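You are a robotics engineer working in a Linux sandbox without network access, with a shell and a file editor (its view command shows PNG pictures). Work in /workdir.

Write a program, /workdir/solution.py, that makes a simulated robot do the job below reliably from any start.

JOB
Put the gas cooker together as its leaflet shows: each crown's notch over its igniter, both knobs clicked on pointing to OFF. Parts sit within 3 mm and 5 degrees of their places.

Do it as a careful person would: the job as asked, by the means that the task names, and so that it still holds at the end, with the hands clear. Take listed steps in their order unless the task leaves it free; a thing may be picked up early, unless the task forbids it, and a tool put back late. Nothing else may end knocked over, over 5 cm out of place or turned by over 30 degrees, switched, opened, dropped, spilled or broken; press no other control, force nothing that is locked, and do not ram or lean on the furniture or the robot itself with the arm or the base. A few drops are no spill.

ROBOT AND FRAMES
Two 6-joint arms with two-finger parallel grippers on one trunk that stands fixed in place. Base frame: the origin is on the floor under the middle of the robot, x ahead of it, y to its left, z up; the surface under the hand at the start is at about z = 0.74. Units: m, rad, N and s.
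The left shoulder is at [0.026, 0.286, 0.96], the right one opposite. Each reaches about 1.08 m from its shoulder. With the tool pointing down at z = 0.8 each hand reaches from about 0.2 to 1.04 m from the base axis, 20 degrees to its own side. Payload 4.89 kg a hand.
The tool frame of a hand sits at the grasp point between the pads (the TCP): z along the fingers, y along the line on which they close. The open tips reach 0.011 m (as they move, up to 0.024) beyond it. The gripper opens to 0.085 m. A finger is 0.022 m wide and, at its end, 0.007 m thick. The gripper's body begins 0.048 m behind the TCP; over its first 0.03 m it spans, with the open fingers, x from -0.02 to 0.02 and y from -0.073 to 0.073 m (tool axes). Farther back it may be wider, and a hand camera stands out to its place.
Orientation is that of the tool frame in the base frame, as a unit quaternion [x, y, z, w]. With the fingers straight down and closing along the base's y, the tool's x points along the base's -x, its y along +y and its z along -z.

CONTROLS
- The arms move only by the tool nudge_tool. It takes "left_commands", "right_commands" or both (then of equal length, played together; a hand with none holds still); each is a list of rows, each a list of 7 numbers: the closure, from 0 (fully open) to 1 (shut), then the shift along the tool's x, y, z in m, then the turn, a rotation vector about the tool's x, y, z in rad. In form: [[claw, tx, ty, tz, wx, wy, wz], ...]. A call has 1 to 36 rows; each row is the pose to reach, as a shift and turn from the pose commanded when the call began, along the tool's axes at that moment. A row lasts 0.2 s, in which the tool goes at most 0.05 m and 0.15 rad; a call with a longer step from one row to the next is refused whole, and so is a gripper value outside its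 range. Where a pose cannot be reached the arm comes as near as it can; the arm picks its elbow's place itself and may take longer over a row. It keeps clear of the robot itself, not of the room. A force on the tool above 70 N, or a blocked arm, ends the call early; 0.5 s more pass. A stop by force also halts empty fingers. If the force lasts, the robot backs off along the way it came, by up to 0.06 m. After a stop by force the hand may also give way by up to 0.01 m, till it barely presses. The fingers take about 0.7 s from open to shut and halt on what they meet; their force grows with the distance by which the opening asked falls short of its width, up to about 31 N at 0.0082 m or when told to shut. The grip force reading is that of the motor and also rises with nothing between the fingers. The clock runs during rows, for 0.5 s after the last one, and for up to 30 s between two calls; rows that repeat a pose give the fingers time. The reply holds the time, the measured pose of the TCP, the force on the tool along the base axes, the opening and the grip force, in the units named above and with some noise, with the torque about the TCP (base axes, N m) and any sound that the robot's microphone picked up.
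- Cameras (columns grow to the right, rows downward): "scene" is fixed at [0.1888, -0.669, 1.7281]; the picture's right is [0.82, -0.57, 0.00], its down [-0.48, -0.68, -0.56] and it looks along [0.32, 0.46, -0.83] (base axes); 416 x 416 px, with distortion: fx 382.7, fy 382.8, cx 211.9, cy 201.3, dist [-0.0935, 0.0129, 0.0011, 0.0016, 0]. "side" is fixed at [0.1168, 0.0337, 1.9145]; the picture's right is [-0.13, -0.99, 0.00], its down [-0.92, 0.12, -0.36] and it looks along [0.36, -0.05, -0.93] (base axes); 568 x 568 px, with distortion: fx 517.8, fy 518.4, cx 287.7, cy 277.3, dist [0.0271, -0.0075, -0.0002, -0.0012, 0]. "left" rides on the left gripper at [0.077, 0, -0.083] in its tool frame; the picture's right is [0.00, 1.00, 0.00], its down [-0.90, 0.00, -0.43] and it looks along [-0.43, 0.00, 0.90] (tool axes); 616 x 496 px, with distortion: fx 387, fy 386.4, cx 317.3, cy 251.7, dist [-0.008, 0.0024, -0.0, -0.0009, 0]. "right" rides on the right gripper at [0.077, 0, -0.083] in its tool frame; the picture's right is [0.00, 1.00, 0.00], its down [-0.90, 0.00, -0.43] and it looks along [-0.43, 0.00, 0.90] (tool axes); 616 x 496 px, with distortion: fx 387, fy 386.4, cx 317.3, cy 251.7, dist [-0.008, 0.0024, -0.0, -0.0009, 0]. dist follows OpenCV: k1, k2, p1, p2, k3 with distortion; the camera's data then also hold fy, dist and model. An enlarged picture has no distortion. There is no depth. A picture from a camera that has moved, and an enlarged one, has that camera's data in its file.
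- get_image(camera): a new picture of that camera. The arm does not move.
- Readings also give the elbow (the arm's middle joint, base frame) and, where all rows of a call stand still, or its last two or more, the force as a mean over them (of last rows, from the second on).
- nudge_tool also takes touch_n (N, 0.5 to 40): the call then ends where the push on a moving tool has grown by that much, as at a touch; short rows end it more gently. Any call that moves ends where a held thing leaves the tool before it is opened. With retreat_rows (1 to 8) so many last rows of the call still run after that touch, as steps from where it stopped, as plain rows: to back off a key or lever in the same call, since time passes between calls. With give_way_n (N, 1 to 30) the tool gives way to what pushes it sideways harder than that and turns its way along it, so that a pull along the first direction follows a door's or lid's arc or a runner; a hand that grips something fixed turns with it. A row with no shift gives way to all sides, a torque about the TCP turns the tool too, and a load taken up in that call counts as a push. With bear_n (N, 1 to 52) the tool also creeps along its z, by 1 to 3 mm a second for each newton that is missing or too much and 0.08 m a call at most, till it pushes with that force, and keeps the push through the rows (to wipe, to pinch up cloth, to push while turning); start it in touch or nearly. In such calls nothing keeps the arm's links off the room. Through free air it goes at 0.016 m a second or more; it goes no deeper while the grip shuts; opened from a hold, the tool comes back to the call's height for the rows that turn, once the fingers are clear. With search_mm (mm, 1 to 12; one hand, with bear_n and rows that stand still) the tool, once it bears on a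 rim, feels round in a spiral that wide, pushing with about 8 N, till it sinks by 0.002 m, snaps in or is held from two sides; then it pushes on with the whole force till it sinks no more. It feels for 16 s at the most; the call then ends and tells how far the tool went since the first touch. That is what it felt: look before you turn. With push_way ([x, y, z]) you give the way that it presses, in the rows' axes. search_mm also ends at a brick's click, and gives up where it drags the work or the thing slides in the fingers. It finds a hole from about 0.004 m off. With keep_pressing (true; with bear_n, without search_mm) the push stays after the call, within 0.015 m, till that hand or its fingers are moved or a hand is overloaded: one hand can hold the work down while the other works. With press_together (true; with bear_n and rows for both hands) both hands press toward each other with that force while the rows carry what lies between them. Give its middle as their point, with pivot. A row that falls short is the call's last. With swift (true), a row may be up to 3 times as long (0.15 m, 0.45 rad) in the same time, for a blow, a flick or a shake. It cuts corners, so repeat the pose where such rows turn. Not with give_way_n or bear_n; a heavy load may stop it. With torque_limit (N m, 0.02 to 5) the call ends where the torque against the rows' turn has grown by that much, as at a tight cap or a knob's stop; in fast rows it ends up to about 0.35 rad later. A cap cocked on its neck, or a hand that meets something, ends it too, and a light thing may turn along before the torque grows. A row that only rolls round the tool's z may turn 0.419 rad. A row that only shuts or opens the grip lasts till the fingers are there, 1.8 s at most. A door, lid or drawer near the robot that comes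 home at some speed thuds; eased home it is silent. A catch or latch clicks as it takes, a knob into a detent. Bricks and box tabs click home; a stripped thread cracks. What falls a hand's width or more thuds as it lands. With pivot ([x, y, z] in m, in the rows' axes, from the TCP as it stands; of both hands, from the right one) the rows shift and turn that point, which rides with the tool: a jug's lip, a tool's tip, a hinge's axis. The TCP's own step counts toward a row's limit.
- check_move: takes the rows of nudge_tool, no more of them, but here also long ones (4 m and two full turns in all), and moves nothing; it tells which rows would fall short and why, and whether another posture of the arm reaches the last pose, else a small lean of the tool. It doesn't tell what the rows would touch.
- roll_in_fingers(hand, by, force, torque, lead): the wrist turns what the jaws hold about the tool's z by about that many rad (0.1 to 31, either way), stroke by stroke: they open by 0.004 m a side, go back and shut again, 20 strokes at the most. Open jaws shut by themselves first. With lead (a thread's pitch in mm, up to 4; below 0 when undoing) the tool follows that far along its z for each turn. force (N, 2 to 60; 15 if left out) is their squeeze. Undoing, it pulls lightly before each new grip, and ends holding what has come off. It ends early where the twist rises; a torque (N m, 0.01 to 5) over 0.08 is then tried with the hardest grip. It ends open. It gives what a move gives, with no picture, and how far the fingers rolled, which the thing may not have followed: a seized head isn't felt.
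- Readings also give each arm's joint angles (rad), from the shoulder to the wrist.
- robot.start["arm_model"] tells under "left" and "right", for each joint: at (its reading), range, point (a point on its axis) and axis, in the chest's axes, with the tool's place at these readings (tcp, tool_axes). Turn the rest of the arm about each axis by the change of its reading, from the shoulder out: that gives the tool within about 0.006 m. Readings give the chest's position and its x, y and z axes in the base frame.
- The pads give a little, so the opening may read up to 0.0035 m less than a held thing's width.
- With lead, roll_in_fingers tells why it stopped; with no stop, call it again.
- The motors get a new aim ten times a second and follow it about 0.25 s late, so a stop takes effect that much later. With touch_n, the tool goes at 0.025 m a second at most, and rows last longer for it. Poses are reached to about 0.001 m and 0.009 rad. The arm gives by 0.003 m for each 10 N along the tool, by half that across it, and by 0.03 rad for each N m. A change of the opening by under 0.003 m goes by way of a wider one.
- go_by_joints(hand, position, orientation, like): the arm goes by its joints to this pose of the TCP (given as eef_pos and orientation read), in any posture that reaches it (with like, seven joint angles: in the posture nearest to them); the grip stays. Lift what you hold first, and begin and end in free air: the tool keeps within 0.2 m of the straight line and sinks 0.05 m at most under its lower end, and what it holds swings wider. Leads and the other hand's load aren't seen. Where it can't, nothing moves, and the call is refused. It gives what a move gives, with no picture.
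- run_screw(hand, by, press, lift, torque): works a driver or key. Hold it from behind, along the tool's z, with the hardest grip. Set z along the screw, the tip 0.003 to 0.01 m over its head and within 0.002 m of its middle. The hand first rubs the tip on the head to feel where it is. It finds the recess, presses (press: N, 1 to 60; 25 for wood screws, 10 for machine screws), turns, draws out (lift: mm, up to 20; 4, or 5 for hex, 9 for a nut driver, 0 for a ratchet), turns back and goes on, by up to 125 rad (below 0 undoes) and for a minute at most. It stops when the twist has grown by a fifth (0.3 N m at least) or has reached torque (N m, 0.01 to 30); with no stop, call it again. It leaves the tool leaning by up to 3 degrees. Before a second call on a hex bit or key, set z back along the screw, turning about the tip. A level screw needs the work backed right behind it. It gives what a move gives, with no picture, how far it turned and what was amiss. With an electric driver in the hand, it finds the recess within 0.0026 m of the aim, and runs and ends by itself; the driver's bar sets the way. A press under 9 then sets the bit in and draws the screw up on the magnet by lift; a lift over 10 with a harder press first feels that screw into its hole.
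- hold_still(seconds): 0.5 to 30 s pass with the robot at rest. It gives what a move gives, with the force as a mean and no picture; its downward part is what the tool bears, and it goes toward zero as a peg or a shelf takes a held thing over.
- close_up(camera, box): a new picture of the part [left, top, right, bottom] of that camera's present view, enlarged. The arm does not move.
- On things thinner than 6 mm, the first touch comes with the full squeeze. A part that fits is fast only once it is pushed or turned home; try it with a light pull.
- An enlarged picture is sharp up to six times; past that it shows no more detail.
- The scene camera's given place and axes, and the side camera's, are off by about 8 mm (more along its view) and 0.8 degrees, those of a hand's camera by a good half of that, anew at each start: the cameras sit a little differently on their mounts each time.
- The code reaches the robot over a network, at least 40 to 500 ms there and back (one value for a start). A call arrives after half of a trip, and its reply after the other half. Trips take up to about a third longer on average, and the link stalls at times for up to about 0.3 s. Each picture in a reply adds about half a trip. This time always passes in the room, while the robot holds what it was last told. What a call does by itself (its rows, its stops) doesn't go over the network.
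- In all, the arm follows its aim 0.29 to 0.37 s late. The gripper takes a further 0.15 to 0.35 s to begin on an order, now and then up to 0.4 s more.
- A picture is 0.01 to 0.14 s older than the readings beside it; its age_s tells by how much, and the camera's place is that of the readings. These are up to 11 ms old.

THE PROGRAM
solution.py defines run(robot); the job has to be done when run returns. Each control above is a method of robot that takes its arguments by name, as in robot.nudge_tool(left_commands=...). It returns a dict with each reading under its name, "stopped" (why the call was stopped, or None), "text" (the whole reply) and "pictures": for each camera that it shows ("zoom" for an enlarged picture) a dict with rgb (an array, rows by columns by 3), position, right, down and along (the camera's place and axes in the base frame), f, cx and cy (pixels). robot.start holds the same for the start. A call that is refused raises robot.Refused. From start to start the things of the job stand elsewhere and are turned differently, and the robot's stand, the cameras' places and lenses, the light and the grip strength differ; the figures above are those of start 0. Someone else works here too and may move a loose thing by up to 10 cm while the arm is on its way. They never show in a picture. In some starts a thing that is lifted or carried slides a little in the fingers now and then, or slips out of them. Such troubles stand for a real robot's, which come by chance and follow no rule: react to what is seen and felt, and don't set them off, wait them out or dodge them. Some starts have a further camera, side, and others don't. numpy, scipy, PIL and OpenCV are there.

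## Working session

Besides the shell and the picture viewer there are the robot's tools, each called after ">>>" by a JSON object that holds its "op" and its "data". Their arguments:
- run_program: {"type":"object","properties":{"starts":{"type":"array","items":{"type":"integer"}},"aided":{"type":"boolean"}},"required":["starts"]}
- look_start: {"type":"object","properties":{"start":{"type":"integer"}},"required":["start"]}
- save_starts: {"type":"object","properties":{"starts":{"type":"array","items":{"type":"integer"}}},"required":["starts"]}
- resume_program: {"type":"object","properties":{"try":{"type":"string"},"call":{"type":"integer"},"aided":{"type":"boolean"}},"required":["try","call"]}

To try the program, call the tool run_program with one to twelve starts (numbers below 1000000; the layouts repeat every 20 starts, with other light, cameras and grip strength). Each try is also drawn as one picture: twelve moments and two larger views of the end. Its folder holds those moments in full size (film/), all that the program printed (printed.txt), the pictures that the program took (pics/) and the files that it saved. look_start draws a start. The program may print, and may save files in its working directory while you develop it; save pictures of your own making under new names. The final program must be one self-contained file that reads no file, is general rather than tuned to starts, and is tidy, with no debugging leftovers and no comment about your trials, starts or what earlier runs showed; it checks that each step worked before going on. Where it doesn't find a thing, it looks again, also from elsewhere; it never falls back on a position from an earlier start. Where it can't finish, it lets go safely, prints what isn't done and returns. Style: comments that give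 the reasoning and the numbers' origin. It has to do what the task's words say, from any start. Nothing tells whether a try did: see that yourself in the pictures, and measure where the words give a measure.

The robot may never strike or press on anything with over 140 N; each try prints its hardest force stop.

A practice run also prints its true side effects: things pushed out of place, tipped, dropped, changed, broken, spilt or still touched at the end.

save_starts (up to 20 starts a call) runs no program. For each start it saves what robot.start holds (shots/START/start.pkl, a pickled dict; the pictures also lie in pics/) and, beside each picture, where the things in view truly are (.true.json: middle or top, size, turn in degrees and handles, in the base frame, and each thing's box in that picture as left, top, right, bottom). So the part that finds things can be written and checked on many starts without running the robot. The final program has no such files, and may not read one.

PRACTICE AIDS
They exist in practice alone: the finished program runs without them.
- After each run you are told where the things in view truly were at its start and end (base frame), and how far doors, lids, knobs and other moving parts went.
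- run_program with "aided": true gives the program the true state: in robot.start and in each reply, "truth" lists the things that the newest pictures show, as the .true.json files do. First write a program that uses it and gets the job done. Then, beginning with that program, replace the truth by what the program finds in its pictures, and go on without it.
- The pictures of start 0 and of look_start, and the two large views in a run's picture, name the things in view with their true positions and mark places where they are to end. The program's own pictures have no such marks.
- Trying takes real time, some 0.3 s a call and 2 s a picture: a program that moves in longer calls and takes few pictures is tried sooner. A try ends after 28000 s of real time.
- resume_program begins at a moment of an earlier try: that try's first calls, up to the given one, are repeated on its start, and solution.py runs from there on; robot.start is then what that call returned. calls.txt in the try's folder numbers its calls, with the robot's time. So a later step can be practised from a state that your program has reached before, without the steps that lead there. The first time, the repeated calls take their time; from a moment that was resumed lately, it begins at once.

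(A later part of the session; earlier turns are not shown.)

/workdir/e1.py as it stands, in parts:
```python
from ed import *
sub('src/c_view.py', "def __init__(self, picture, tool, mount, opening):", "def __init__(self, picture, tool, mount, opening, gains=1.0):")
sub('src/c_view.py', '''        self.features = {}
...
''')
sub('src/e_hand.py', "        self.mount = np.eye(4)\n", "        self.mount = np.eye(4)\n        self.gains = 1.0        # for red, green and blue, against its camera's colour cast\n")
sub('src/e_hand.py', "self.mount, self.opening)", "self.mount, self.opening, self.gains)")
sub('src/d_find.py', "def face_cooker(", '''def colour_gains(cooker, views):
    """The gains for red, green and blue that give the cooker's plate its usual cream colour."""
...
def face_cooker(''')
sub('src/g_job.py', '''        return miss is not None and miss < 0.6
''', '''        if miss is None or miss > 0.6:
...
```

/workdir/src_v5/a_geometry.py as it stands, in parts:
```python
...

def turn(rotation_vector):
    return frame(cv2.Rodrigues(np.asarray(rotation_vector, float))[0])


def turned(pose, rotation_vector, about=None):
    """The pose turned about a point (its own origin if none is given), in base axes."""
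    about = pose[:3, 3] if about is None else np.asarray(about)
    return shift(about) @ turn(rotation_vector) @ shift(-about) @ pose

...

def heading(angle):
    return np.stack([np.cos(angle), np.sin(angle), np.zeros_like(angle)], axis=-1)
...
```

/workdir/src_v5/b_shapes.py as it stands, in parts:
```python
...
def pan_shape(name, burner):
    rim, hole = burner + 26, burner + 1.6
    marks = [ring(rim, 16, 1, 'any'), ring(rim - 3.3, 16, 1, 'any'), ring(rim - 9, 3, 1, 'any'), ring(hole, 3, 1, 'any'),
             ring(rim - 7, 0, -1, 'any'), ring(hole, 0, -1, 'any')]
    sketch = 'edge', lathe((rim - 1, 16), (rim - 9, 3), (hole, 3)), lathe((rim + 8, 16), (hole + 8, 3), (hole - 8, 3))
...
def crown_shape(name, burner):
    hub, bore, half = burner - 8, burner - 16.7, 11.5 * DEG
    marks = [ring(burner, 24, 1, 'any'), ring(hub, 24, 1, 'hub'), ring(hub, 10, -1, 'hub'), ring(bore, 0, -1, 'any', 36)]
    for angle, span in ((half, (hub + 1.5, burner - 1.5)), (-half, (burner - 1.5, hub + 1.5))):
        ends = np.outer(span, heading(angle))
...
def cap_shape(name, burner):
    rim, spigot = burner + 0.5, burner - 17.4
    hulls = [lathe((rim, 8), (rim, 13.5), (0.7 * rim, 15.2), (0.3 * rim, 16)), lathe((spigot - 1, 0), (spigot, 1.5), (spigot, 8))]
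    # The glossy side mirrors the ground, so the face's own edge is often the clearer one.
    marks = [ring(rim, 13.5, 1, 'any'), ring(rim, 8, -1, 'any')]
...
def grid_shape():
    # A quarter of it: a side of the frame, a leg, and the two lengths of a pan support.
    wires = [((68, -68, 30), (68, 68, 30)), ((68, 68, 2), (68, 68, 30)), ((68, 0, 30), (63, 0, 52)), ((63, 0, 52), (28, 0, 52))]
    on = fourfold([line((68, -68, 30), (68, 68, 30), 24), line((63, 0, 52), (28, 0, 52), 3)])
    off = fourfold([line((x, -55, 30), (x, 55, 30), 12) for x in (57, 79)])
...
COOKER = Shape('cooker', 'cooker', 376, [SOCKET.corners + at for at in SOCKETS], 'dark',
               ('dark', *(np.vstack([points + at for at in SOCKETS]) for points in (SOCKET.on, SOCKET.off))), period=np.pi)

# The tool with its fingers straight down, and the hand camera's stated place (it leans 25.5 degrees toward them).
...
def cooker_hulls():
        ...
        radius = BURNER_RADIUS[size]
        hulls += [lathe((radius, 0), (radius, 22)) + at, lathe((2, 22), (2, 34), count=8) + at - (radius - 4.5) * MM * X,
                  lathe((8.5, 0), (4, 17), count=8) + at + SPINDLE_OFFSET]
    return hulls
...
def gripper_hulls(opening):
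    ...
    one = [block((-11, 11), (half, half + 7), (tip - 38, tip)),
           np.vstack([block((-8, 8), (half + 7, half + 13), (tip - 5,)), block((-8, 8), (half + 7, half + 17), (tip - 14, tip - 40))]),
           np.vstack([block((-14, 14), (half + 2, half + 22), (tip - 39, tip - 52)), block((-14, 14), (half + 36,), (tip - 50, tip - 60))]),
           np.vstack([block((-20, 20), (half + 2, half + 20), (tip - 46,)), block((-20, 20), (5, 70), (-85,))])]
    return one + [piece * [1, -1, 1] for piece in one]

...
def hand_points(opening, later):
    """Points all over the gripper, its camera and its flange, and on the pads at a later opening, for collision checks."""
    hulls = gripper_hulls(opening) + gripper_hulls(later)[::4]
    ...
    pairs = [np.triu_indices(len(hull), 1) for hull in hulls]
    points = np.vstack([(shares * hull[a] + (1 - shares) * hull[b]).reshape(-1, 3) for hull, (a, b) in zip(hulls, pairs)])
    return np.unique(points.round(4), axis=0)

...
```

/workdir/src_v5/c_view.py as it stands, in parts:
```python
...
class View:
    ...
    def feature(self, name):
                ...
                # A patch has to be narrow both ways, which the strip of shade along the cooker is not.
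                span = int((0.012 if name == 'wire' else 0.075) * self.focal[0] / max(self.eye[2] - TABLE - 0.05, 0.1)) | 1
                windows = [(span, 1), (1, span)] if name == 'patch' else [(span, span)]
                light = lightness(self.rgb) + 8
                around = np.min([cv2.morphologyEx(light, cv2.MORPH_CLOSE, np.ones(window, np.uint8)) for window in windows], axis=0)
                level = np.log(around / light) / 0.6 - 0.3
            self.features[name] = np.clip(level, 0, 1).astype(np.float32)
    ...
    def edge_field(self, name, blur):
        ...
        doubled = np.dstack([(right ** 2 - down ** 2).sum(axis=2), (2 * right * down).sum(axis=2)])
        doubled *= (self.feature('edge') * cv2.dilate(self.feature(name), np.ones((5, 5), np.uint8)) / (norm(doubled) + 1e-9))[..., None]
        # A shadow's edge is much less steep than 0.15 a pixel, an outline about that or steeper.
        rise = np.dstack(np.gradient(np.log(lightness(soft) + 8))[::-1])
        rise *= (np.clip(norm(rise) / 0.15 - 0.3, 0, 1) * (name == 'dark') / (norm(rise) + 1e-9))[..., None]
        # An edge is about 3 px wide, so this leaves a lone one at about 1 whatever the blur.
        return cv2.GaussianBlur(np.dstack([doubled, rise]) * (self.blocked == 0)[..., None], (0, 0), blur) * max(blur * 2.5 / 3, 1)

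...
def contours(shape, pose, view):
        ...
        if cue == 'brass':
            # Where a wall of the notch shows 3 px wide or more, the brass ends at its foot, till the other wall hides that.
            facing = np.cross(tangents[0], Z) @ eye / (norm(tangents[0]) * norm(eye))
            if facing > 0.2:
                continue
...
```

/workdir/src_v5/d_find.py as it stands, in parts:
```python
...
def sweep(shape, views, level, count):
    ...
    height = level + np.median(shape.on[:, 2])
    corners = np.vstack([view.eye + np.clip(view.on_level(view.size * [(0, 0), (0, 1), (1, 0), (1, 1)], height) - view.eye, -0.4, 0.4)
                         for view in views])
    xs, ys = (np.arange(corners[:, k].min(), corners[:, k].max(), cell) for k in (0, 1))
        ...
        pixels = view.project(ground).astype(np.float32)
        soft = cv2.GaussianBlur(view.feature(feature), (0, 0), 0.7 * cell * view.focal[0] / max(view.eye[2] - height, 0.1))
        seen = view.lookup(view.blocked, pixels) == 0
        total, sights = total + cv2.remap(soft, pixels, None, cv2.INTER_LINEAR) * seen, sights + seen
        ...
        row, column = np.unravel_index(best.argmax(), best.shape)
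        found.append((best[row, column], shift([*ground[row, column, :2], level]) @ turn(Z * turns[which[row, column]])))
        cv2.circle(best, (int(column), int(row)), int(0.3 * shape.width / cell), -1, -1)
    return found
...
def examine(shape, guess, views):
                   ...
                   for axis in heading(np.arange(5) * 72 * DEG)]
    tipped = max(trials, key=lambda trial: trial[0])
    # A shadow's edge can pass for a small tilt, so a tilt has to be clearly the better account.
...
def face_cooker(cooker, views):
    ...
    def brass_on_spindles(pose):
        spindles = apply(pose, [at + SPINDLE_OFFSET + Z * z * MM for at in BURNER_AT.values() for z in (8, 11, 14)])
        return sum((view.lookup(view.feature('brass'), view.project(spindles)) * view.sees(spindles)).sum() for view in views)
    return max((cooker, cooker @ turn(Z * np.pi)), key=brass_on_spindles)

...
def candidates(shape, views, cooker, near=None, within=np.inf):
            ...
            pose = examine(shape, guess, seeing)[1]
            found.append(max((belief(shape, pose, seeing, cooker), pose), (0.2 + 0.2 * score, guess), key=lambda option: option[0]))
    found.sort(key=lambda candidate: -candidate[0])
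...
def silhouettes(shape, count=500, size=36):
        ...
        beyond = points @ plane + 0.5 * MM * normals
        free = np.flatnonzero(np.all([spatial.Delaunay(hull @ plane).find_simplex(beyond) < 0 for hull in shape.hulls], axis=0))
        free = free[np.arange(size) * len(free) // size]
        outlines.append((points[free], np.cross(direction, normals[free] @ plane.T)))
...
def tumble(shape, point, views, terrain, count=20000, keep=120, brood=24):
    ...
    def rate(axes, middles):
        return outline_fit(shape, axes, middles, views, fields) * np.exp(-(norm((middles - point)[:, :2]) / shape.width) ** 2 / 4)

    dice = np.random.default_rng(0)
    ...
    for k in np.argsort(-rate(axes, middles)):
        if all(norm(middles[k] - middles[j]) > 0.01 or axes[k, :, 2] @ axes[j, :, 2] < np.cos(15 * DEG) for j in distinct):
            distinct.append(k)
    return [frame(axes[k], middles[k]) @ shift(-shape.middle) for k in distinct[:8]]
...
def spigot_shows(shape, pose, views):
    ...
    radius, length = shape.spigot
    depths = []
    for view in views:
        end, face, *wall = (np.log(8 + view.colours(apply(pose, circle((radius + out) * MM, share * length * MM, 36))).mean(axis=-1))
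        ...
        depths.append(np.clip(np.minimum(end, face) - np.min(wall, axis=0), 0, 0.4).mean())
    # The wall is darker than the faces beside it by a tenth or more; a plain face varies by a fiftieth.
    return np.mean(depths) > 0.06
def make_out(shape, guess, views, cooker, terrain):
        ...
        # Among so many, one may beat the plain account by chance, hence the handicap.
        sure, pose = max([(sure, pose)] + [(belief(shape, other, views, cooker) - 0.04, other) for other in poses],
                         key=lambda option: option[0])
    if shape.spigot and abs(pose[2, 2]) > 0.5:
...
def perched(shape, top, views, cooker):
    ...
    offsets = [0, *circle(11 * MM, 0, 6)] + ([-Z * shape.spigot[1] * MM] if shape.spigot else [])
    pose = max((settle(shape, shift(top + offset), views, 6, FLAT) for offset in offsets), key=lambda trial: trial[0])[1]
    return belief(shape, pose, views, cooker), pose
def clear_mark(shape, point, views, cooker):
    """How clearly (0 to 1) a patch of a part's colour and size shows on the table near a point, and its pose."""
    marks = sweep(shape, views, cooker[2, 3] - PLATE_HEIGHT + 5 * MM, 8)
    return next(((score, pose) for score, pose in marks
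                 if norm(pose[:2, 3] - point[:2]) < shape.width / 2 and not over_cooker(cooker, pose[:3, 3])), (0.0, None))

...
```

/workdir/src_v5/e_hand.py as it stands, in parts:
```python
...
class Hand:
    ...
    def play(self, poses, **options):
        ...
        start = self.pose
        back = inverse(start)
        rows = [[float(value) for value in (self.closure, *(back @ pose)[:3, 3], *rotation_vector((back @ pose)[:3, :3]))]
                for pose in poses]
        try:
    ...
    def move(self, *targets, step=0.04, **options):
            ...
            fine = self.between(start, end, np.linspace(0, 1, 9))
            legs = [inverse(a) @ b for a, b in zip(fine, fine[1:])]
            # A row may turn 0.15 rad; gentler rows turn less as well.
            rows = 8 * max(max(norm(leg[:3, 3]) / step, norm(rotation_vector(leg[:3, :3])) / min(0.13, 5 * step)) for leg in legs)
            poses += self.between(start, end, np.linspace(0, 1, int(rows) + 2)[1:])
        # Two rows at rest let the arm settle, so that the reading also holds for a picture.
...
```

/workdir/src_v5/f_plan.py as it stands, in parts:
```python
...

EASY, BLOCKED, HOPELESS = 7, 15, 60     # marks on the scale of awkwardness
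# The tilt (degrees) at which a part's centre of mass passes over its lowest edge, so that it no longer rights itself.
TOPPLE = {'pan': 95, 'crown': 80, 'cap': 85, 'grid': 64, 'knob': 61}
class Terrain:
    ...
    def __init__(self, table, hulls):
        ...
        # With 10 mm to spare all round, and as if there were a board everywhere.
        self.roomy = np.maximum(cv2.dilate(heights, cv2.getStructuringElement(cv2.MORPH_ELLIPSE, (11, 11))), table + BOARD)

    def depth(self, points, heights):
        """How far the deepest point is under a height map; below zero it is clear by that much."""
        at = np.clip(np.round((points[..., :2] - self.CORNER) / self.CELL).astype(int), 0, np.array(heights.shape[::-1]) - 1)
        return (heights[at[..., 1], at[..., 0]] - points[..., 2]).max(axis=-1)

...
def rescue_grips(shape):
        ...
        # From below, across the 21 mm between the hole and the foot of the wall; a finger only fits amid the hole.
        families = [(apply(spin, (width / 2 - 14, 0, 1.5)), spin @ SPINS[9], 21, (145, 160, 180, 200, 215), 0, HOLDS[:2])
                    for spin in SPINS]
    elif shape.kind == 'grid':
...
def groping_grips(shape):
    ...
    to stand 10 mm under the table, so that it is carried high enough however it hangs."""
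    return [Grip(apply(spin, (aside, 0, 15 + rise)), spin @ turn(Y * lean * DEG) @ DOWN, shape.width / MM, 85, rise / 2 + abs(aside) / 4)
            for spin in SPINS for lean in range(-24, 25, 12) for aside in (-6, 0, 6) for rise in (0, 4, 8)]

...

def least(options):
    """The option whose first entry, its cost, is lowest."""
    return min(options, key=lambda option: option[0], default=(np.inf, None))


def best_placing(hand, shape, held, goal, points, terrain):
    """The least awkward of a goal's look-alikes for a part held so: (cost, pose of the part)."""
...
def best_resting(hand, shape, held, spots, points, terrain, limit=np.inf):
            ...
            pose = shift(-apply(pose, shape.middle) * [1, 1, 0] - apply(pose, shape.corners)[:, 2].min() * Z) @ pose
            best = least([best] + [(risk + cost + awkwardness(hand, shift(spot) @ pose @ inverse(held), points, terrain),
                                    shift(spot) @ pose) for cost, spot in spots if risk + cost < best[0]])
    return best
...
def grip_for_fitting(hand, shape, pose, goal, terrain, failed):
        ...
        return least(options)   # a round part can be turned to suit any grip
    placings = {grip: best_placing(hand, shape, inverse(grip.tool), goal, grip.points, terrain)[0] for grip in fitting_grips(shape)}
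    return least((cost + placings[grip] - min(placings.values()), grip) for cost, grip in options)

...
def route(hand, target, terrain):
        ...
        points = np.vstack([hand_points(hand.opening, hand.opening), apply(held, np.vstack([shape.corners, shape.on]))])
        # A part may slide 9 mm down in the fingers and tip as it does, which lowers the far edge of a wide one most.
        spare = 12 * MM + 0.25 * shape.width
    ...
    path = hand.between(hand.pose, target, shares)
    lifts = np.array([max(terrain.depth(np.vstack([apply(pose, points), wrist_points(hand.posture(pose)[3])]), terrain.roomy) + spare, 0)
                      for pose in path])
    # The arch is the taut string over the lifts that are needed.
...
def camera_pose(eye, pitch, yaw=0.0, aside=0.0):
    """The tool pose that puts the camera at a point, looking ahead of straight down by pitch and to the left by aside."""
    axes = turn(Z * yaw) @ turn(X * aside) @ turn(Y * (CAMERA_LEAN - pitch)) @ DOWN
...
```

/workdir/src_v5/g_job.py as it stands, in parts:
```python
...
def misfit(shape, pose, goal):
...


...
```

```bash
cd /workdir; cat > tidy1.py <<'EOF'
from ed import *
A,B,C,D,E,F,G=['src/'+n for n in ('a_geometry.py','b_shapes.py','c_view.py','d_find.py','e_hand.py','f_plan.py','g_job.py')]
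s=open(A).read()
open(A,'w').write('''"""Put the gas cooker together as its leaflet shows: pans, crowns, caps, grids, knobs.

Everything is found with the hand cameras, by fitting the parts' known shapes to the edges in the
pictures. The cooker's eight sockets give its pose and, with it, how each camera truly sits.

For each step, the nearer hand looks for the part, grips it, measures how it sits in the fingers,
lowers it onto its seat by touch, and looks whether it sits right. A part that has been moved or has
slipped is looked for again; one that lies awkwardly is first laid down better. At the end, and
after any mishap over the cooker, the fitted parts are checked once more.
"""

'''+s)
sub(A,'''def heading(angle):''','''def highest(options):
    """The option whose first entry, its score, is highest."""
    return max(options, key=lambda option: option[0])


def least(options):
    """The option whose first entry, its cost, is lowest."""
    return min(options, key=lambda option: option[0], default=(np.inf, None))


def heading(angle):''')
sub(F,'''def least(options):
    """The option whose first entry, its cost, is lowest."""
    return min(options, key=lambda option: option[0], default=(np.inf, None))


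''','')

# ---- shapes
sub(B,'''    marks = [ring(rim, 16, 1, 'any'), ring(rim - 3.3, 16, 1, 'any'), ring(rim - 9, 3, 1, 'any'), ring(hole, 3, 1, 'any'),
             ring(rim - 7, 0, -1, 'any'), ring(hole, 0, -1, 'any')]''',
'''    marks = [ring(rim, 16, 1, 'any'), ring(rim - 3.3, 16, 1, 'any'), ring(rim - 9, 3, 1, 'any'),
             ring(hole, 3, 1, 'any'), ring(rim - 7, 0, -1, 'any'), ring(hole, 0, -1, 'any')]''')
sub(B,'''    marks = [ring(burner, 24, 1, 'any'), ring(hub, 24, 1, 'hub'), ring(hub, 10, -1, 'hub'), ring(bore, 0, -1, 'any', 36)]''',
'''    marks = [ring(burner, 24, 1, 'any'), ring(hub, 24, 1, 'hub'),
             ring(hub, 10, -1, 'hub'), ring(bore, 0, -1, 'any', 36)]''')
sub(B,'''(0.3 * rim, 16)), lathe((spigot - 1, 0)''','''(0.3 * rim, 16)),
             lathe((spigot - 1, 0)''')
sub(B,'''((68, 68, 2), (68, 68, 30)), ((68, 0, 30)''','''((68, 68, 2), (68, 68, 30)),
             ((68, 0, 30)''')
sub(B,'''for points in (SOCKET.on, SOCKET.off))), period=np.pi)''','''for points in (SOCKET.on, SOCKET.off))),
               period=np.pi)''')
sub(B,'''        hulls += [lathe((radius, 0), (radius, 22)) + at, lathe((2, 22), (2, 34), count=8) + at - (radius - 4.5) * MM * X,
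                  lathe((8.5, 0), (4, 17), count=8) + at + SPINDLE_OFFSET]''',
'''        burner = lathe((radius, 0), (radius, 22))
        igniter = lathe((2, 22), (2, 34), count=8) - (radius - 4.5) * MM * X
        spindle = lathe((8.5, 0), (4, 17), count=8) + SPINDLE_OFFSET
        hulls += [burner + at, igniter + at, spindle + at]''')
sub(B,'''(tip - 5,)), block((-8, 8)''','''(tip - 5,)),
                      block((-8, 8)''')
sub(B,'''(tip - 39, tip - 52)), block((-14, 14)''','''(tip - 39, tip - 52)),
                      block((-14, 14)''')
sub(B,'''(tip - 46,)), block((-20, 20)''','''(tip - 46,)),
                      block((-20, 20)''')
sub(B,'''"""Points all over the gripper, its camera and its flange, and on the pads at a later opening, for collision checks."""''',
'''"""For collision checks: points all over the gripper, camera and flange, and on the pads at a later opening."""''')
sub(B,'''    points = np.vstack([(shares * hull[a] + (1 - shares) * hull[b]).reshape(-1, 3) for hull, (a, b) in zip(hulls, pairs)])
    return np.unique(points.round(4), axis=0)''',
'''    chords = [(shares * hull[a] + (1 - shares) * hull[b]).reshape(-1, 3) for hull, (a, b) in zip(hulls, pairs)]
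    return np.unique(np.vstack(chords).round(4), axis=0)''')

# ---- view
sub(C,'''                span = int((0.012 if name == 'wire' else 0.075) * self.focal[0] / max(self.eye[2] - TABLE - 0.05, 0.1)) | 1
''','''                width = 0.012 if name == 'wire' else 0.075
                span = int(width * self.focal[0] / max(self.eye[2] - TABLE - 0.05, 0.1)) | 1
''')
sub(C,'''                around = np.min([cv2.morphologyEx(light, cv2.MORPH_CLOSE, np.ones(window, np.uint8)) for window in windows], axis=0)
                level = np.log(around / light) / 0.6 - 0.3''',
'''                closed = [cv2.morphologyEx(light, cv2.MORPH_CLOSE, np.ones(window, np.uint8)) for window in windows]
                level = np.log(np.min(closed, axis=0) / light) / 0.6 - 0.3''')
sub(C,'''        doubled *= (self.feature('edge') * cv2.dilate(self.feature(name), np.ones((5, 5), np.uint8)) / (norm(doubled) + 1e-9))[..., None]
''','''        strength = self.feature('edge') * cv2.dilate(self.feature(name), np.ones((5, 5), np.uint8))
        doubled *= (strength / (norm(doubled) + 1e-9))[..., None]
''')
sub(C,'''        # An edge is about 3 px wide, so this leaves a lone one at about 1 whatever the blur.
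        return cv2.GaussianBlur(np.dstack([doubled, rise]) * (self.blocked == 0)[..., None], (0, 0), blur) * max(blur * 2.5 / 3, 1)''',
'''        layers = np.dstack([doubled, rise]) * (self.blocked == 0)[..., None]
        # An edge is about 3 px wide, so this leaves a lone one at about 1 whatever the blur.
        return cv2.GaussianBlur(layers, (0, 0), blur) * max(blur * 2.5 / 3, 1)''')
sub(C,'''            # Where a wall of the notch shows 3 px wide or more, the brass ends at its foot, till the other wall hides that.
''','''            # Where a wall of the notch shows 3 px wide or more, the brass ends
            # at its foot, till the other wall hides that.
''')

# ---- find
sub(D,'''    corners = np.vstack([view.eye + np.clip(view.on_level(view.size * [(0, 0), (0, 1), (1, 0), (1, 1)], height) - view.eye, -0.4, 0.4)
                         for view in views])''',
'''    square = np.array([(0, 0), (0, 1), (1, 0), (1, 1)])
    corners = np.vstack([view.eye + np.clip(view.on_level(view.size * square, height) - view.eye, -0.4, 0.4)
                         for view in views])''')
sub(D,'''        soft = cv2.GaussianBlur(view.feature(feature), (0, 0), 0.7 * cell * view.focal[0] / max(view.eye[2] - height, 0.1))
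''','''        blur = 0.7 * cell * view.focal[0] / max(view.eye[2] - height, 0.1)
        soft = cv2.GaussianBlur(view.feature(feature), (0, 0), blur)
''')
sub(D,'''        found.append((best[row, column], shift([*ground[row, column, :2], level]) @ turn(Z * turns[which[row, column]])))
''','''        pose = shift([*ground[row, column, :2], level]) @ turn(Z * turns[which[row, column]])
        found.append((best[row, column], pose))
''')
sub(D,"    tipped = max(trials, key=lambda trial: trial[0])","    tipped = highest(trials)")
sub(D,'''view.project(spindles)) * view.sees(spindles)).sum() for view in views)''','''view.project(spindles)) * view.sees(spindles)).sum()
                   for view in views)''')
sub(D,'''found.append(max((belief(shape, pose, seeing, cooker), pose), (0.2 + 0.2 * score, guess), key=lambda option: option[0]))''',
'''found.append(highest([(belief(shape, pose, seeing, cooker), pose), (0.2 + 0.2 * score, guess)]))''')
sub(D,'''        free = np.flatnonzero(np.all([spatial.Delaunay(hull @ plane).find_simplex(beyond) < 0 for hull in shape.hulls], axis=0))
''','''        outside = [spatial.Delaunay(hull @ plane).find_simplex(beyond) < 0 for hull in shape.hulls]
        free = np.flatnonzero(np.all(outside, axis=0))
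''')
sub(D,'''        return outline_fit(shape, axes, middles, views, fields) * np.exp(-(norm((middles - point)[:, :2]) / shape.width) ** 2 / 4)
''','''        nearness = np.exp(-(norm((middles - point)[:, :2]) / shape.width) ** 2 / 4)
        return outline_fit(shape, axes, middles, views, fields) * nearness
''')
sub(D,'''< np.cos(15 * DEG) for j in distinct):''','''< np.cos(15 * DEG)
               for j in distinct):''')
between(D,"    depths = []\n","    # The wall is darker than","""    # Rings on the spigot's end, on the face round it, and three on its wall.
    rings = [apply(pose, circle((radius + out) * MM, share * length * MM, 36))
             for out, share in ((-2, 0), (4.5, 1), (0.3, 0.4), (0.3, 0.7), (1, 1))]
    depths = []
    for view in views:
        end, face, *wall = (np.log(8 + view.colours(points).mean(axis=-1)) for points in rings)
        depths.append(np.clip(np.minimum(end, face) - np.min(wall, axis=0), 0, 0.4).mean())
""")
sub(D,'''        sure, pose = max([(sure, pose)] + [(belief(shape, other, views, cooker) - 0.04, other) for other in poses],
                         key=lambda option: option[0])''','''        sure, pose = highest([(sure, pose)] + [(belief(shape, other, views, cooker) - 0.04, other) for other in poses])''')
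sub(D,'''pose = max((settle(shape, shift(top + offset), views, 6, FLAT) for offset in offsets), key=lambda trial: trial[0])[1]''',
'''pose = highest(settle(shape, shift(top + offset), views, 6, FLAT) for offset in offsets)[1]''')
sub(D,'''    marks = sweep(shape, views, cooker[2, 3] - PLATE_HEIGHT + 5 * MM, 8)
    return next(((score, pose) for score, pose in marks
                 if norm(pose[:2, 3] - point[:2]) < shape.width / 2 and not over_cooker(cooker, pose[:3, 3])), (0.0, None))''',
'''    for score, pose in sweep(shape, views, cooker[2, 3] - PLATE_HEIGHT + 5 * MM, 8):
        if norm(pose[:2, 3] - point[:2]) < shape.width / 2 and not over_cooker(cooker, pose[:3, 3]):
            return score, pose
    return 0.0, None''')

# ---- hand
sub(E,'''        back = inverse(start)
        rows = [[float(value) for value in (self.closure, *(back @ pose)[:3, 3], *rotation_vector((back @ pose)[:3, :3]))]
                for pose in poses]''','''        steps = [inverse(start) @ pose for pose in poses]
        rows = [np.hstack([self.closure, step[:3, 3], rotation_vector(step[:3, :3])]).tolist() for step in steps]''')
sub(E,'''            legs = [inverse(a) @ b for a, b in zip(fine, fine[1:])]
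            # A row may turn 0.15 rad; gentler rows turn less as well.
            rows = 8 * max(max(norm(leg[:3, 3]) / step, norm(rotation_vector(leg[:3, :3])) / min(0.13, 5 * step)) for leg in legs)
''','''            # A row may turn 0.15 rad; gentler rows turn less as well.
            rows = 8 * np.max(np.divide([gap(a, b) for a, b in zip(fine, fine[1:])], (step, min(0.13, 5 * step))))
''')

# ---- plan
sub(F,'''        self.roomy = np.maximum(cv2.dilate(heights, cv2.getStructuringElement(cv2.MORPH_ELLIPSE, (11, 11))), table + BOARD)
''','''        disc = cv2.getStructuringElement(cv2.MORPH_ELLIPSE, (11, 11))
        self.roomy = np.maximum(cv2.dilate(heights, disc), table + BOARD)
''')
sub(F,'''        at = np.clip(np.round((points[..., :2] - self.CORNER) / self.CELL).astype(int), 0, np.array(heights.shape[::-1]) - 1)
''','''        at = np.round((points[..., :2] - self.CORNER) / self.CELL).astype(int)
        at = np.clip(at, 0, np.array(heights.shape[::-1]) - 1)
''')
sub(F,'''        families = [(apply(spin, (width / 2 - 14, 0, 1.5)), spin @ SPINS[9], 21, (145, 160, 180, 200, 215), 0, HOLDS[:2])
                    for spin in SPINS]''','''        families = [(apply(spin, (width / 2 - 14, 0, 1.5)), spin @ SPINS[9], 21,
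                     (145, 160, 180, 200, 215), 0, HOLDS[:2]) for spin in SPINS]''')
sub(F,'''@ DOWN, shape.width / MM, 85, rise / 2 + abs(aside) / 4)''','''@ DOWN,
                 shape.width / MM, 85, rise / 2 + abs(aside) / 4)''')
sub(F,'''            best = least([best] + [(risk + cost + awkwardness(hand, shift(spot) @ pose @ inverse(held), points, terrain),
                                    shift(spot) @ pose) for cost, spot in spots if risk + cost < best[0]])''',
'''            laid = [(risk + cost, shift(spot) @ pose) for cost, spot in spots if risk + cost < best[0]]
            best = least([best] + [(cost + awkwardness(hand, there @ inverse(held), points, terrain), there)
                                   for cost, there in laid])''')
sub(F,'''grip.points, terrain)[0] for grip in fitting_grips(shape)}''','''grip.points, terrain)[0]
                for grip in fitting_grips(shape)}''')
sub(F,'''    lifts = np.array([max(terrain.depth(np.vstack([apply(pose, points), wrist_points(hand.posture(pose)[3])]), terrain.roomy) + spare, 0)
                      for pose in path])''','''    swept = np.array([np.vstack([apply(pose, points), wrist_points(hand.posture(pose)[3])]) for pose in path])
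    lifts = np.maximum(terrain.depth(swept, terrain.roomy) + spare, 0)''')
sub(F,'''"""The tool pose that puts the camera at a point, looking ahead of straight down by pitch and to the left by aside."""''',
'''"""The tool pose that puts the camera at a point. From straight down, it looks ahead by pitch and left by aside."""''')

# ---- job
sub(G,'''    high, tilted, twisted = {'cap': (4, 5, 5), 'knob': (4.5, 5, 4.5), 'grid': (2.6, 2, 3.5)}.get(shape.kind, (2.6, 3.5, 3.5))
''','''    high, tilted, twisted = {'pan': (2.6, 3.5, 3.5), 'crown': (2.6, 3.5, 3.5), 'cap': (4, 5, 5),
                             'grid': (2.6, 2, 3.5), 'knob': (4.5, 5, 4.5)}[shape.kind]
''')
sub(G,'''abs(middle[2]) / (high * MM), tilt_of(error)''','''abs(middle[2]) / (high * MM),
               tilt_of(error)''')
sub(G,'''        return self.view_of(hand, part.middle, *min(((0.1, 0.06, 0.21), (0.1, -0.06, 0.21), (0, 0.11, 0.21), (0, -0.11, 0.21)),
                                                    key=drawback))''','''        offsets = (0.1, 0.06, 0.21), (0.1, -0.06, 0.21), (0, 0.11, 0.21), (0, -0.11, 0.21)
        return self.view_of(hand, part.middle, *min(offsets, key=drawback))''')
sub(G,'''"""See by its sockets whether the cooker stands where it did, and measure it anew if not. Tells if it has moved."""''',
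'''"""Tell by its sockets whether the cooker has moved, and measure it anew if so."""''')
sub(G,'''match, pose = max((settle(COOKER, guess, views, 9, FLAT) for guess in guesses), key=lambda trial: trial[0])''','''match, pose = highest(settle(COOKER, guess, views, 9, FLAT) for guess in guesses)''')
sub(G,'''        spots = ([(-0.15, 0.37), (0.04, 0.37), (0.04, 0.08)], [(-0.22, 0.1), (-0.22, 0.4), (-0.05, 0.28), (0.1, 0.4), (0.1, 0.12)],
''','''        # From 0.38 m over the table, a picture covers about 0.6 by 0.35 m of it above the fingers.
        spots = ([(-0.15, 0.37), (0.04, 0.37), (0.04, 0.08)],
                 [(-0.22, 0.1), (-0.22, 0.4), (-0.05, 0.28), (0.1, 0.4), (0.1, 0.12)],
''')
sub(G,'''            views += [self.view_from(hand, (max(middle[0] + x, 0.25), middle[1] + y * hand.side, middle[2] + 0.32), 10 * DEG)
                      for x, y in spots]''','''            eyes = [(max(middle[0] + x, 0.25), middle[1] + y * hand.side, middle[2] + 0.32) for x, y in spots]
            views += [self.view_from(hand, eye, 10 * DEG) for eye in eyes]''')
sub(G,'''            if agreement(part.shape, part.pose, views[0])[1] > 0.8 and settle(part.shape, part.pose, views, 6, NEAR)[0] < 0.3:
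''','''            in_sight = agreement(part.shape, part.pose, views[0])[1] > 0.8
            if in_sight and settle(part.shape, part.pose, views, 6, NEAR)[0] < 0.3:
''')
sub(G,'''and other.sure > LIKELY for other in self.rivals(guess)):''','''and other.sure > LIKELY
                   for other in self.rivals(guess)):''')
sub(G,"sure, pose = max(accounts, key=lambda account: account[0])","sure, pose = highest(accounts)")
sub(G,'''            looks = [(self.inspect, lead)] + [(self.inspect_top, under) for under in self.fitted if under.shape.cue == shape.cue
                                              and under.shape not in (GRID, KNOB) and shape is not GRID]''',
'''            looks = [(self.inspect, lead)]
            looks += [(self.inspect_top, under) for under in self.fitted
                      if under.shape.cue == shape.cue and under.shape not in (GRID, KNOB) and shape is not GRID]''')
sub(G,'''        cost, grip = grip_for_fitting(hand, shape, pose, hand.cooker @ step.place, terrain, self.failed) if step else (np.inf, None)
''','''        cost, grip = np.inf, None
        if step:
            cost, grip = grip_for_fitting(hand, shape, pose, hand.cooker @ step.place, terrain, self.failed)
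''')
between(G,"        movable = [other for other in self.things()","        if eased > min(","""        fast = [done for done in self.fitted if done.shape is KNOB or any(top.covers(done) for top in self.fitted)]
        movable = [other for other in self.things(but=fast) if other.shape is not part.shape
                   and other.shape not in self.in_the_way and norm(other.middle - part.middle) < 0.2]
        # Undoing a step is the worse of the two.
        eased, other = least((self.plan(hand, part, step, [other])[0] + 5 * (other in self.fitted), other)
                             for other in movable)
""")
sub(G,'''            pose = settle(shape, pose, views, 3, LEVEL if shape.kind == 'cap' and tilt_of(pose) < 0.1 * DEG else NEAR)[1]
''','''            prior = LEVEL if shape.kind == 'cap' and tilt_of(pose) < 0.1 * DEG else NEAR
            pose = settle(shape, pose, views, 3, prior)[1]
''')
sub(G,'''        if not (taker.move(*route(taker, target @ shift(-Z * 0.06), terrain)) or taker.move(target, step=0.005, touch_n=6)):
''','''        stopped = taker.move(*route(taker, target @ shift(-Z * 0.06), terrain))
        if not (stopped or taker.move(target, step=0.005, touch_n=6)):
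''')
sub(G,'''reach, prior), bonus) for start in guesses for bonus, prior in accounts]''','''reach, prior), bonus)
                      for start in guesses for bonus, prior in accounts]''')
sub(G,'''            guesses = [shift(axes @ [x * MM, 0, z * MM]) @ turned(guess, axes[:, 1] * swung * DEG, pinch)
                       for x, z, swung in ((0, 0, 0), (-7, 0, 0), (7, 0, 0), (0, 7, 0), (0, 0, -10), (0, 0, 10), (0, 0, -22), (0, 0, 22))]
            match, pose = max((match + 0.05, pose), best_fit(guesses, 6), key=lambda trial: trial[0])''',
'''            guesses = [shift(axes @ [x * MM, 0, z * MM]) @ guess for x, z in ((0, 0), (-7, 0), (7, 0), (0, 7))]
            guesses += [turned(guess, axes[:, 1] * swung * DEG, pinch) for swung in (-10, 10, -22, 22)]
            match, pose = highest([(match + 0.05, pose), best_fit(guesses, 6)])''')
EOF
python3 tidy1.py && cat src/*.py | grep -v '^ *note(' > /tmp/clean.py; awk 'length>120 {print FNR": "$0}' /tmp/clean.py; python3 -m py_compile /tmp/clean.py; wc -l /tmp/clean.py; grep -n "key=lambda" /tmp/clean.py | cut -c1-160; grep -n "make_out\|terr(" t14.py
```

```text
2041 /tmp/clean.py
96:    return max(options, key=lambda option: option[0])
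101:    return min(options, key=lambda option: option[0], default=(np.inf, None))
781:    seeds.sort(key=lambda seed: -seed[0])
790:        seeing = sorted(seeing, key=lambda view: norm(view.eye - guess[:3, 3]))[:3]
794:    found.sort(key=lambda candidate: -candidate[0])
1118:        for hull in sorted(hulls, key=lambda hull: hull[:, 2].max()):
1278:    return sorted(options, key=lambda option: option[0])
1323:    return min(options, key=lambda option: option[0], default=(np.inf, None, None))
1565:        pose = max((pose, pose @ turn(Z * np.pi)), key=lambda way: way[:3, 0] @ hand.cooker[:3, 0])
1606:        for part in sorted(found, key=lambda part: -part.sure):
1647:        return max(sightings, key=lambda sighting: sighting[0].sure, default=None)
1677:            likely.sort(key=lambda part: 0.1 * norm(part.middle - near) - min(part.sure, 0.55))
1685:                best = max(sightings, key=lambda sighting: sighting[0].sure
1723:        for cost, spot in sorted(spots, key=lambda option: option[0]):
1872:            return max(trials, key=lambda trial: trial[0] + trial[2])[:2]
1946:        for step in sorted(self.fitted, key=lambda step: step.size):
4:def terr(c):
18:        m,p=make_out(s,cs[j][1],vs,c['cooker'],terr(c)); e=norm(apply(p,s.middle)-c['c'])*1000Sorry: IndentationError: expected an indented block after 'for' statement on line 1658 (clean.py, line 1659)
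```

```bash
cd /workdir; cat > tidy2.py <<'EOF'
from ed import *
A,B,C,D,E,F,G=['src/'+n for n in ('a_geometry.py','b_shapes.py','c_view.py','d_find.py','e_hand.py','f_plan.py','g_job.py')]
sub(G,'''        for sure, pose in accounts:
            note('on top', shape.name, sure, pose, view=views[1], pose=pose, shape=shape)
        sure, pose = highest(accounts)
''','''        sure, pose = highest(accounts)
        note('on top', shape.name, sure, pose, view=views[1], pose=pose, shape=shape)
''')
sub(G,"# Its outline is weak here, which a stripe or notch makes up for: without one, the belief is halved.",
      "# Its outline is weak here, but a stripe or notch vouches for it: where that is missing, belief is halved.")
sub(G,"# Ten tries would do if nothing went wrong.","# Ten rounds would do if nothing went wrong.")
sub(F,"# A part may slide 9 mm down in the fingers and tip as it does, which lowers the far edge of a wide one most.",
      "# A part may slide to the pads' end (about 10 mm) and tip, which lowers the far edge of a wide one most.")
for p in (D,G):
    s=open(p).read()
    s=s.replace('lambda trial: trial[0] + trial[2]','lambda option: option[0] + option[2]').replace('trials','fits')
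    open(p,'w').write(s)
sub(G,'''# Marks on the scale of belief''','''# The push (N) that counts as a touch: well over the force reading's noise of about 1 N, and too light to harm anything.
TOUCH = 6
# Marks on the scale of belief''')
s=open(G).read(); print(s.count('touch_n=6'),s.count('touch_n=5'),s.count('touch_n=7'))
s=s.replace('touch_n=6','touch_n=TOUCH').replace('touch_n=5','touch_n=TOUCH - 1').replace('touch_n=7','touch_n=TOUCH + 1')
open(G,'w').write(s)
EOF
python3 tidy2.py; cat src/*.py | grep -v '^ *note(' > /tmp/clean.py; awk 'length>120 {print FNR": "$0}' /tmp/clean.py; python3 -m py_compile /tmp/clean.py; grep -n -i "trial\|start[s ]\|earlier\|debug" /tmp/clean.py | cut -c1-140;  grep -n "TOUCH" /tmp/clean.py | cut -c1-140
```

```text
3 1 1
1051:        start = self.pose
1872:                      for start in guesses for bonus, prior in accounts]
1421:TOUCH = 6
1780:        if not hand.move(target, step=0.005, touch_n=TOUCH) and gap(hand.pose, target)[0] > 2 * MM:
1781:            hand.move(target, step=0.005, touch_n=TOUCH)
1817:        hand.move(shift(-Z * (height + 25 * MM)) @ hand.pose, step=0.004, touch_n=TOUCH - 1)
1837:        if not (stopped or taker.move(target, step=0.005, touch_n=TOUCH)):
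1907:            hand.move(over(-2.5 * MM), step=0.003, touch_n=TOUCH + 1)
```

```bash
cd /workdir; cat > tidy3.py <<'EOF'
from ed import *
A,B,C,D,E,F,G=['src/'+n for n in ('a_geometry.py','b_shapes.py','c_view.py','d_find.py','e_hand.py','f_plan.py','g_job.py')]
s=open(G).read().replace('TOUCH - 1','TOUCH').replace('TOUCH + 1','TOUCH').replace('TOUCH = 6','TOUCH = 7'); open(G,'w').write(s)
sub(G,'''        hand.open_to(0)
        note('gripped\'''','''        hand.open_to(0)
        # The pads give, so the opening may read up to 3.5 mm under the width; shut on nothing it reads about 0.
        note('gripped\'''')
sub(G,'''        entry = ENTRY[shape.kind] + 3 * MM
''','''        # It is measured from higher up, where the burner's edges do not run close beside its own.
        entry = ENTRY[shape.kind] + 3 * MM
''')
sub(G,'''            hand.heard = ''
''','''            hand.heard = ''
            # Aimed a little under the seat, as the arm gives by about 2 mm under that push.
''')
sub(G,'''            if hand.clicked if shape is KNOB else short < 3.5 * MM:
''','''            # A part that has caught on something stands about its entry height, 7 mm or more, too high.
            if hand.clicked if shape is KNOB else short < 3.5 * MM:
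''')
sub(G,'''        if miss is None or miss > 0.6:
''','''        if miss is None or miss > 0.6:  # twice what the pictures' grain explains
''')
sub(G,'''        for back, inward, strictness in ((0.07''','''        # One picture says little of depth, so it has to leave more of a margin than three.
        for back, inward, strictness in ((0.07''')
sub(G,'''        for sure, pose in candidates(shape, self.masked([first], shape), hand.cooker, point, 0.17)[:4]:
''','''        # Someone may have moved it by 0.1 m, or it may have rolled.
        for sure, pose in candidates(shape, self.masked([first], shape), hand.cooker, point, 0.17)[:4]:
''')
sub(F,'''EASY, BLOCKED, HOPELESS = 7, 15, 60     # marks on the scale of awkwardness
''','''# Marks on the scale of awkwardness: no more than close to something, 3 mm into it, and 12 mm into it.
EASY, BLOCKED, HOPELESS = 7, 15, 60
''')
EOF
python3 tidy3.py
cat > release.sh <<'EOF'
#!/bin/bash
cd /workdir; cat src/*.py | grep -v '^ *note(' > solution.py; python3 -m py_compile solution.py && wc -l solution.py; awk 'length>120 {print FNR": "$0}' solution.py
EOF
chmod +x release.sh; ./release.sh
python3 - <<'EOF'
# unused names / undefined names, by hand
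import ast,builtins,re
src=open('/workdir/solution.py').read(); tree=ast.parse(src)
top={}
for n in tree.body:
    if isinstance(n,(ast.FunctionDef,ast.ClassDef)): top[n.name]=n
    elif isinstance(n,ast.Assign):
        for t in n.targets:
            for x in ast.walk(t):
                if isinstance(x,ast.Name): top[x.id]=n
    elif isinstance(n,(ast.Import,ast.ImportFrom)):
        for a in n.names: top[a.asname or a.name]=n
loads=[x.id for x in ast.walk(tree) if isinstance(x,ast.Name) and isinstance(x.ctx,ast.Load)]
attrs=[x.attr for x in ast.walk(tree) if isinstance(x,ast.Attribute) and isinstance(x.ctx,ast.Load)]
print('unused top',[k for k in top if k not in loads])
print('unused methods',[m.name for c in tree.body if isinstance(c,ast.ClassDef) for m in c.body if isinstance(m,ast.FunctionDef) and m.name not in attrs and m.name!='__init__'])
print('unused attrs',{x.attr for x in ast.walk(tree) if isinstance(x,ast.Attribute) and isinstance(x.ctx,ast.Store) and x.attr not in attrs})
def funcs(n):
    for m in n.body:
        if isinstance(m,ast.FunctionDef): yield m
        elif isinstance(m,ast.ClassDef): yield from funcs(m)
for f in funcs(tree):
    st={x.id for x in ast.walk(f) if isinstance(x,ast.Name) and isinstance(x.ctx,ast.Store)}|{a.arg for x in ast.walk(f) if isinstance(x,ast.arguments) for a in x.args+x.kwonlyargs+[y for y in (x.vararg,x.kwarg) if y]}|{x.name for x in ast.walk(f) if isinstance(x,(ast.FunctionDef,ast.ExceptHandler)) and x is not f and x.name}
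    ld={x.id for x in ast.walk(f) if isinstance(x,ast.Name) and isinstance(x.ctx,ast.Load)}
    un=st-ld-{'_','self'}; ud=ld-st-set(top)-set(dir(builtins)); sh=(st&set(top))
    if un or ud or sh: print(f.name,'unused',un,'undefined',ud,'shadows',sh)
EOF
```

```text
2049 solution.py
unused top ['run']
unused methods []
unused attrs set()
turn unused set() undefined set() shadows {'rotation_vector'}
turned unused set() undefined set() shadows {'rotation_vector'}
plan unused {'other_cost'} undefined set() shadows set()
```

```bash
cd /workdir; cat > tidy4.py <<'EOF'
from ed import *
A,B,C,D,E,F,G=['src/'+n for n in ('a_geometry.py','b_shapes.py','c_view.py','d_find.py','e_hand.py','f_plan.py','g_job.py')]
sub(A,'''def turn(rotation_vector):
    return frame(cv2.Rodrigues(np.asarray(rotation_vector, float))[0])''','''def turn(vector):
    """The pose that turns about a vector, by its length."""
    return frame(cv2.Rodrigues(np.asarray(vector, float))[0])''')
sub(A,"def turned(pose, rotation_vector, about=None):","def turned(pose, vector, about=None):")
sub(A,"@ turn(rotation_vector) @","@ turn(vector) @")
sub(G,"other_cost, other = grip_for_resting(hand, shape, pose, spots, terrain, self.failed, cost - 2)","other = grip_for_resting(hand, shape, pose, spots, terrain, self.failed, cost - 2)[1]")
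sub(G,'''        # It is measured from higher up, where the burner's edges do not run close beside its own.
        entry = ENTRY[shape.kind] + 3 * MM
''','''        entry = ENTRY[shape.kind] + 3 * MM
        # Till it has been measured it is kept higher, in case it hangs lower than thought.
''')
sub(G,"# A part that has caught on something stands about its entry height, 7 mm or more, too high.",
      "# A seated part is within 2 mm of its height; one that has caught on a rim is about 5 mm or more over it.")
EOF
python3 tidy4.py; ./release.sh; timeout 560 python3 t14.py 2>&1 | grep -i "bad\|error\|Traceback" | cut -c1-160
```

```text
2050 solution.py
12 small cap 46 cands 0.52/3 0.30/17 0.28/11 | 0.51 err 1.7 tilt 36 t 0.4 4.0 BAD
27 small drip pan 15 cands 0.45/3 0.23/81 | 0.69 err 1.1 tilt 7 t 0.2 0.1 BAD
29 small cap 8 cands 0.69/1 | 0.67 err 1.4 tilt 0 t 0.3 0.1 BAD
```

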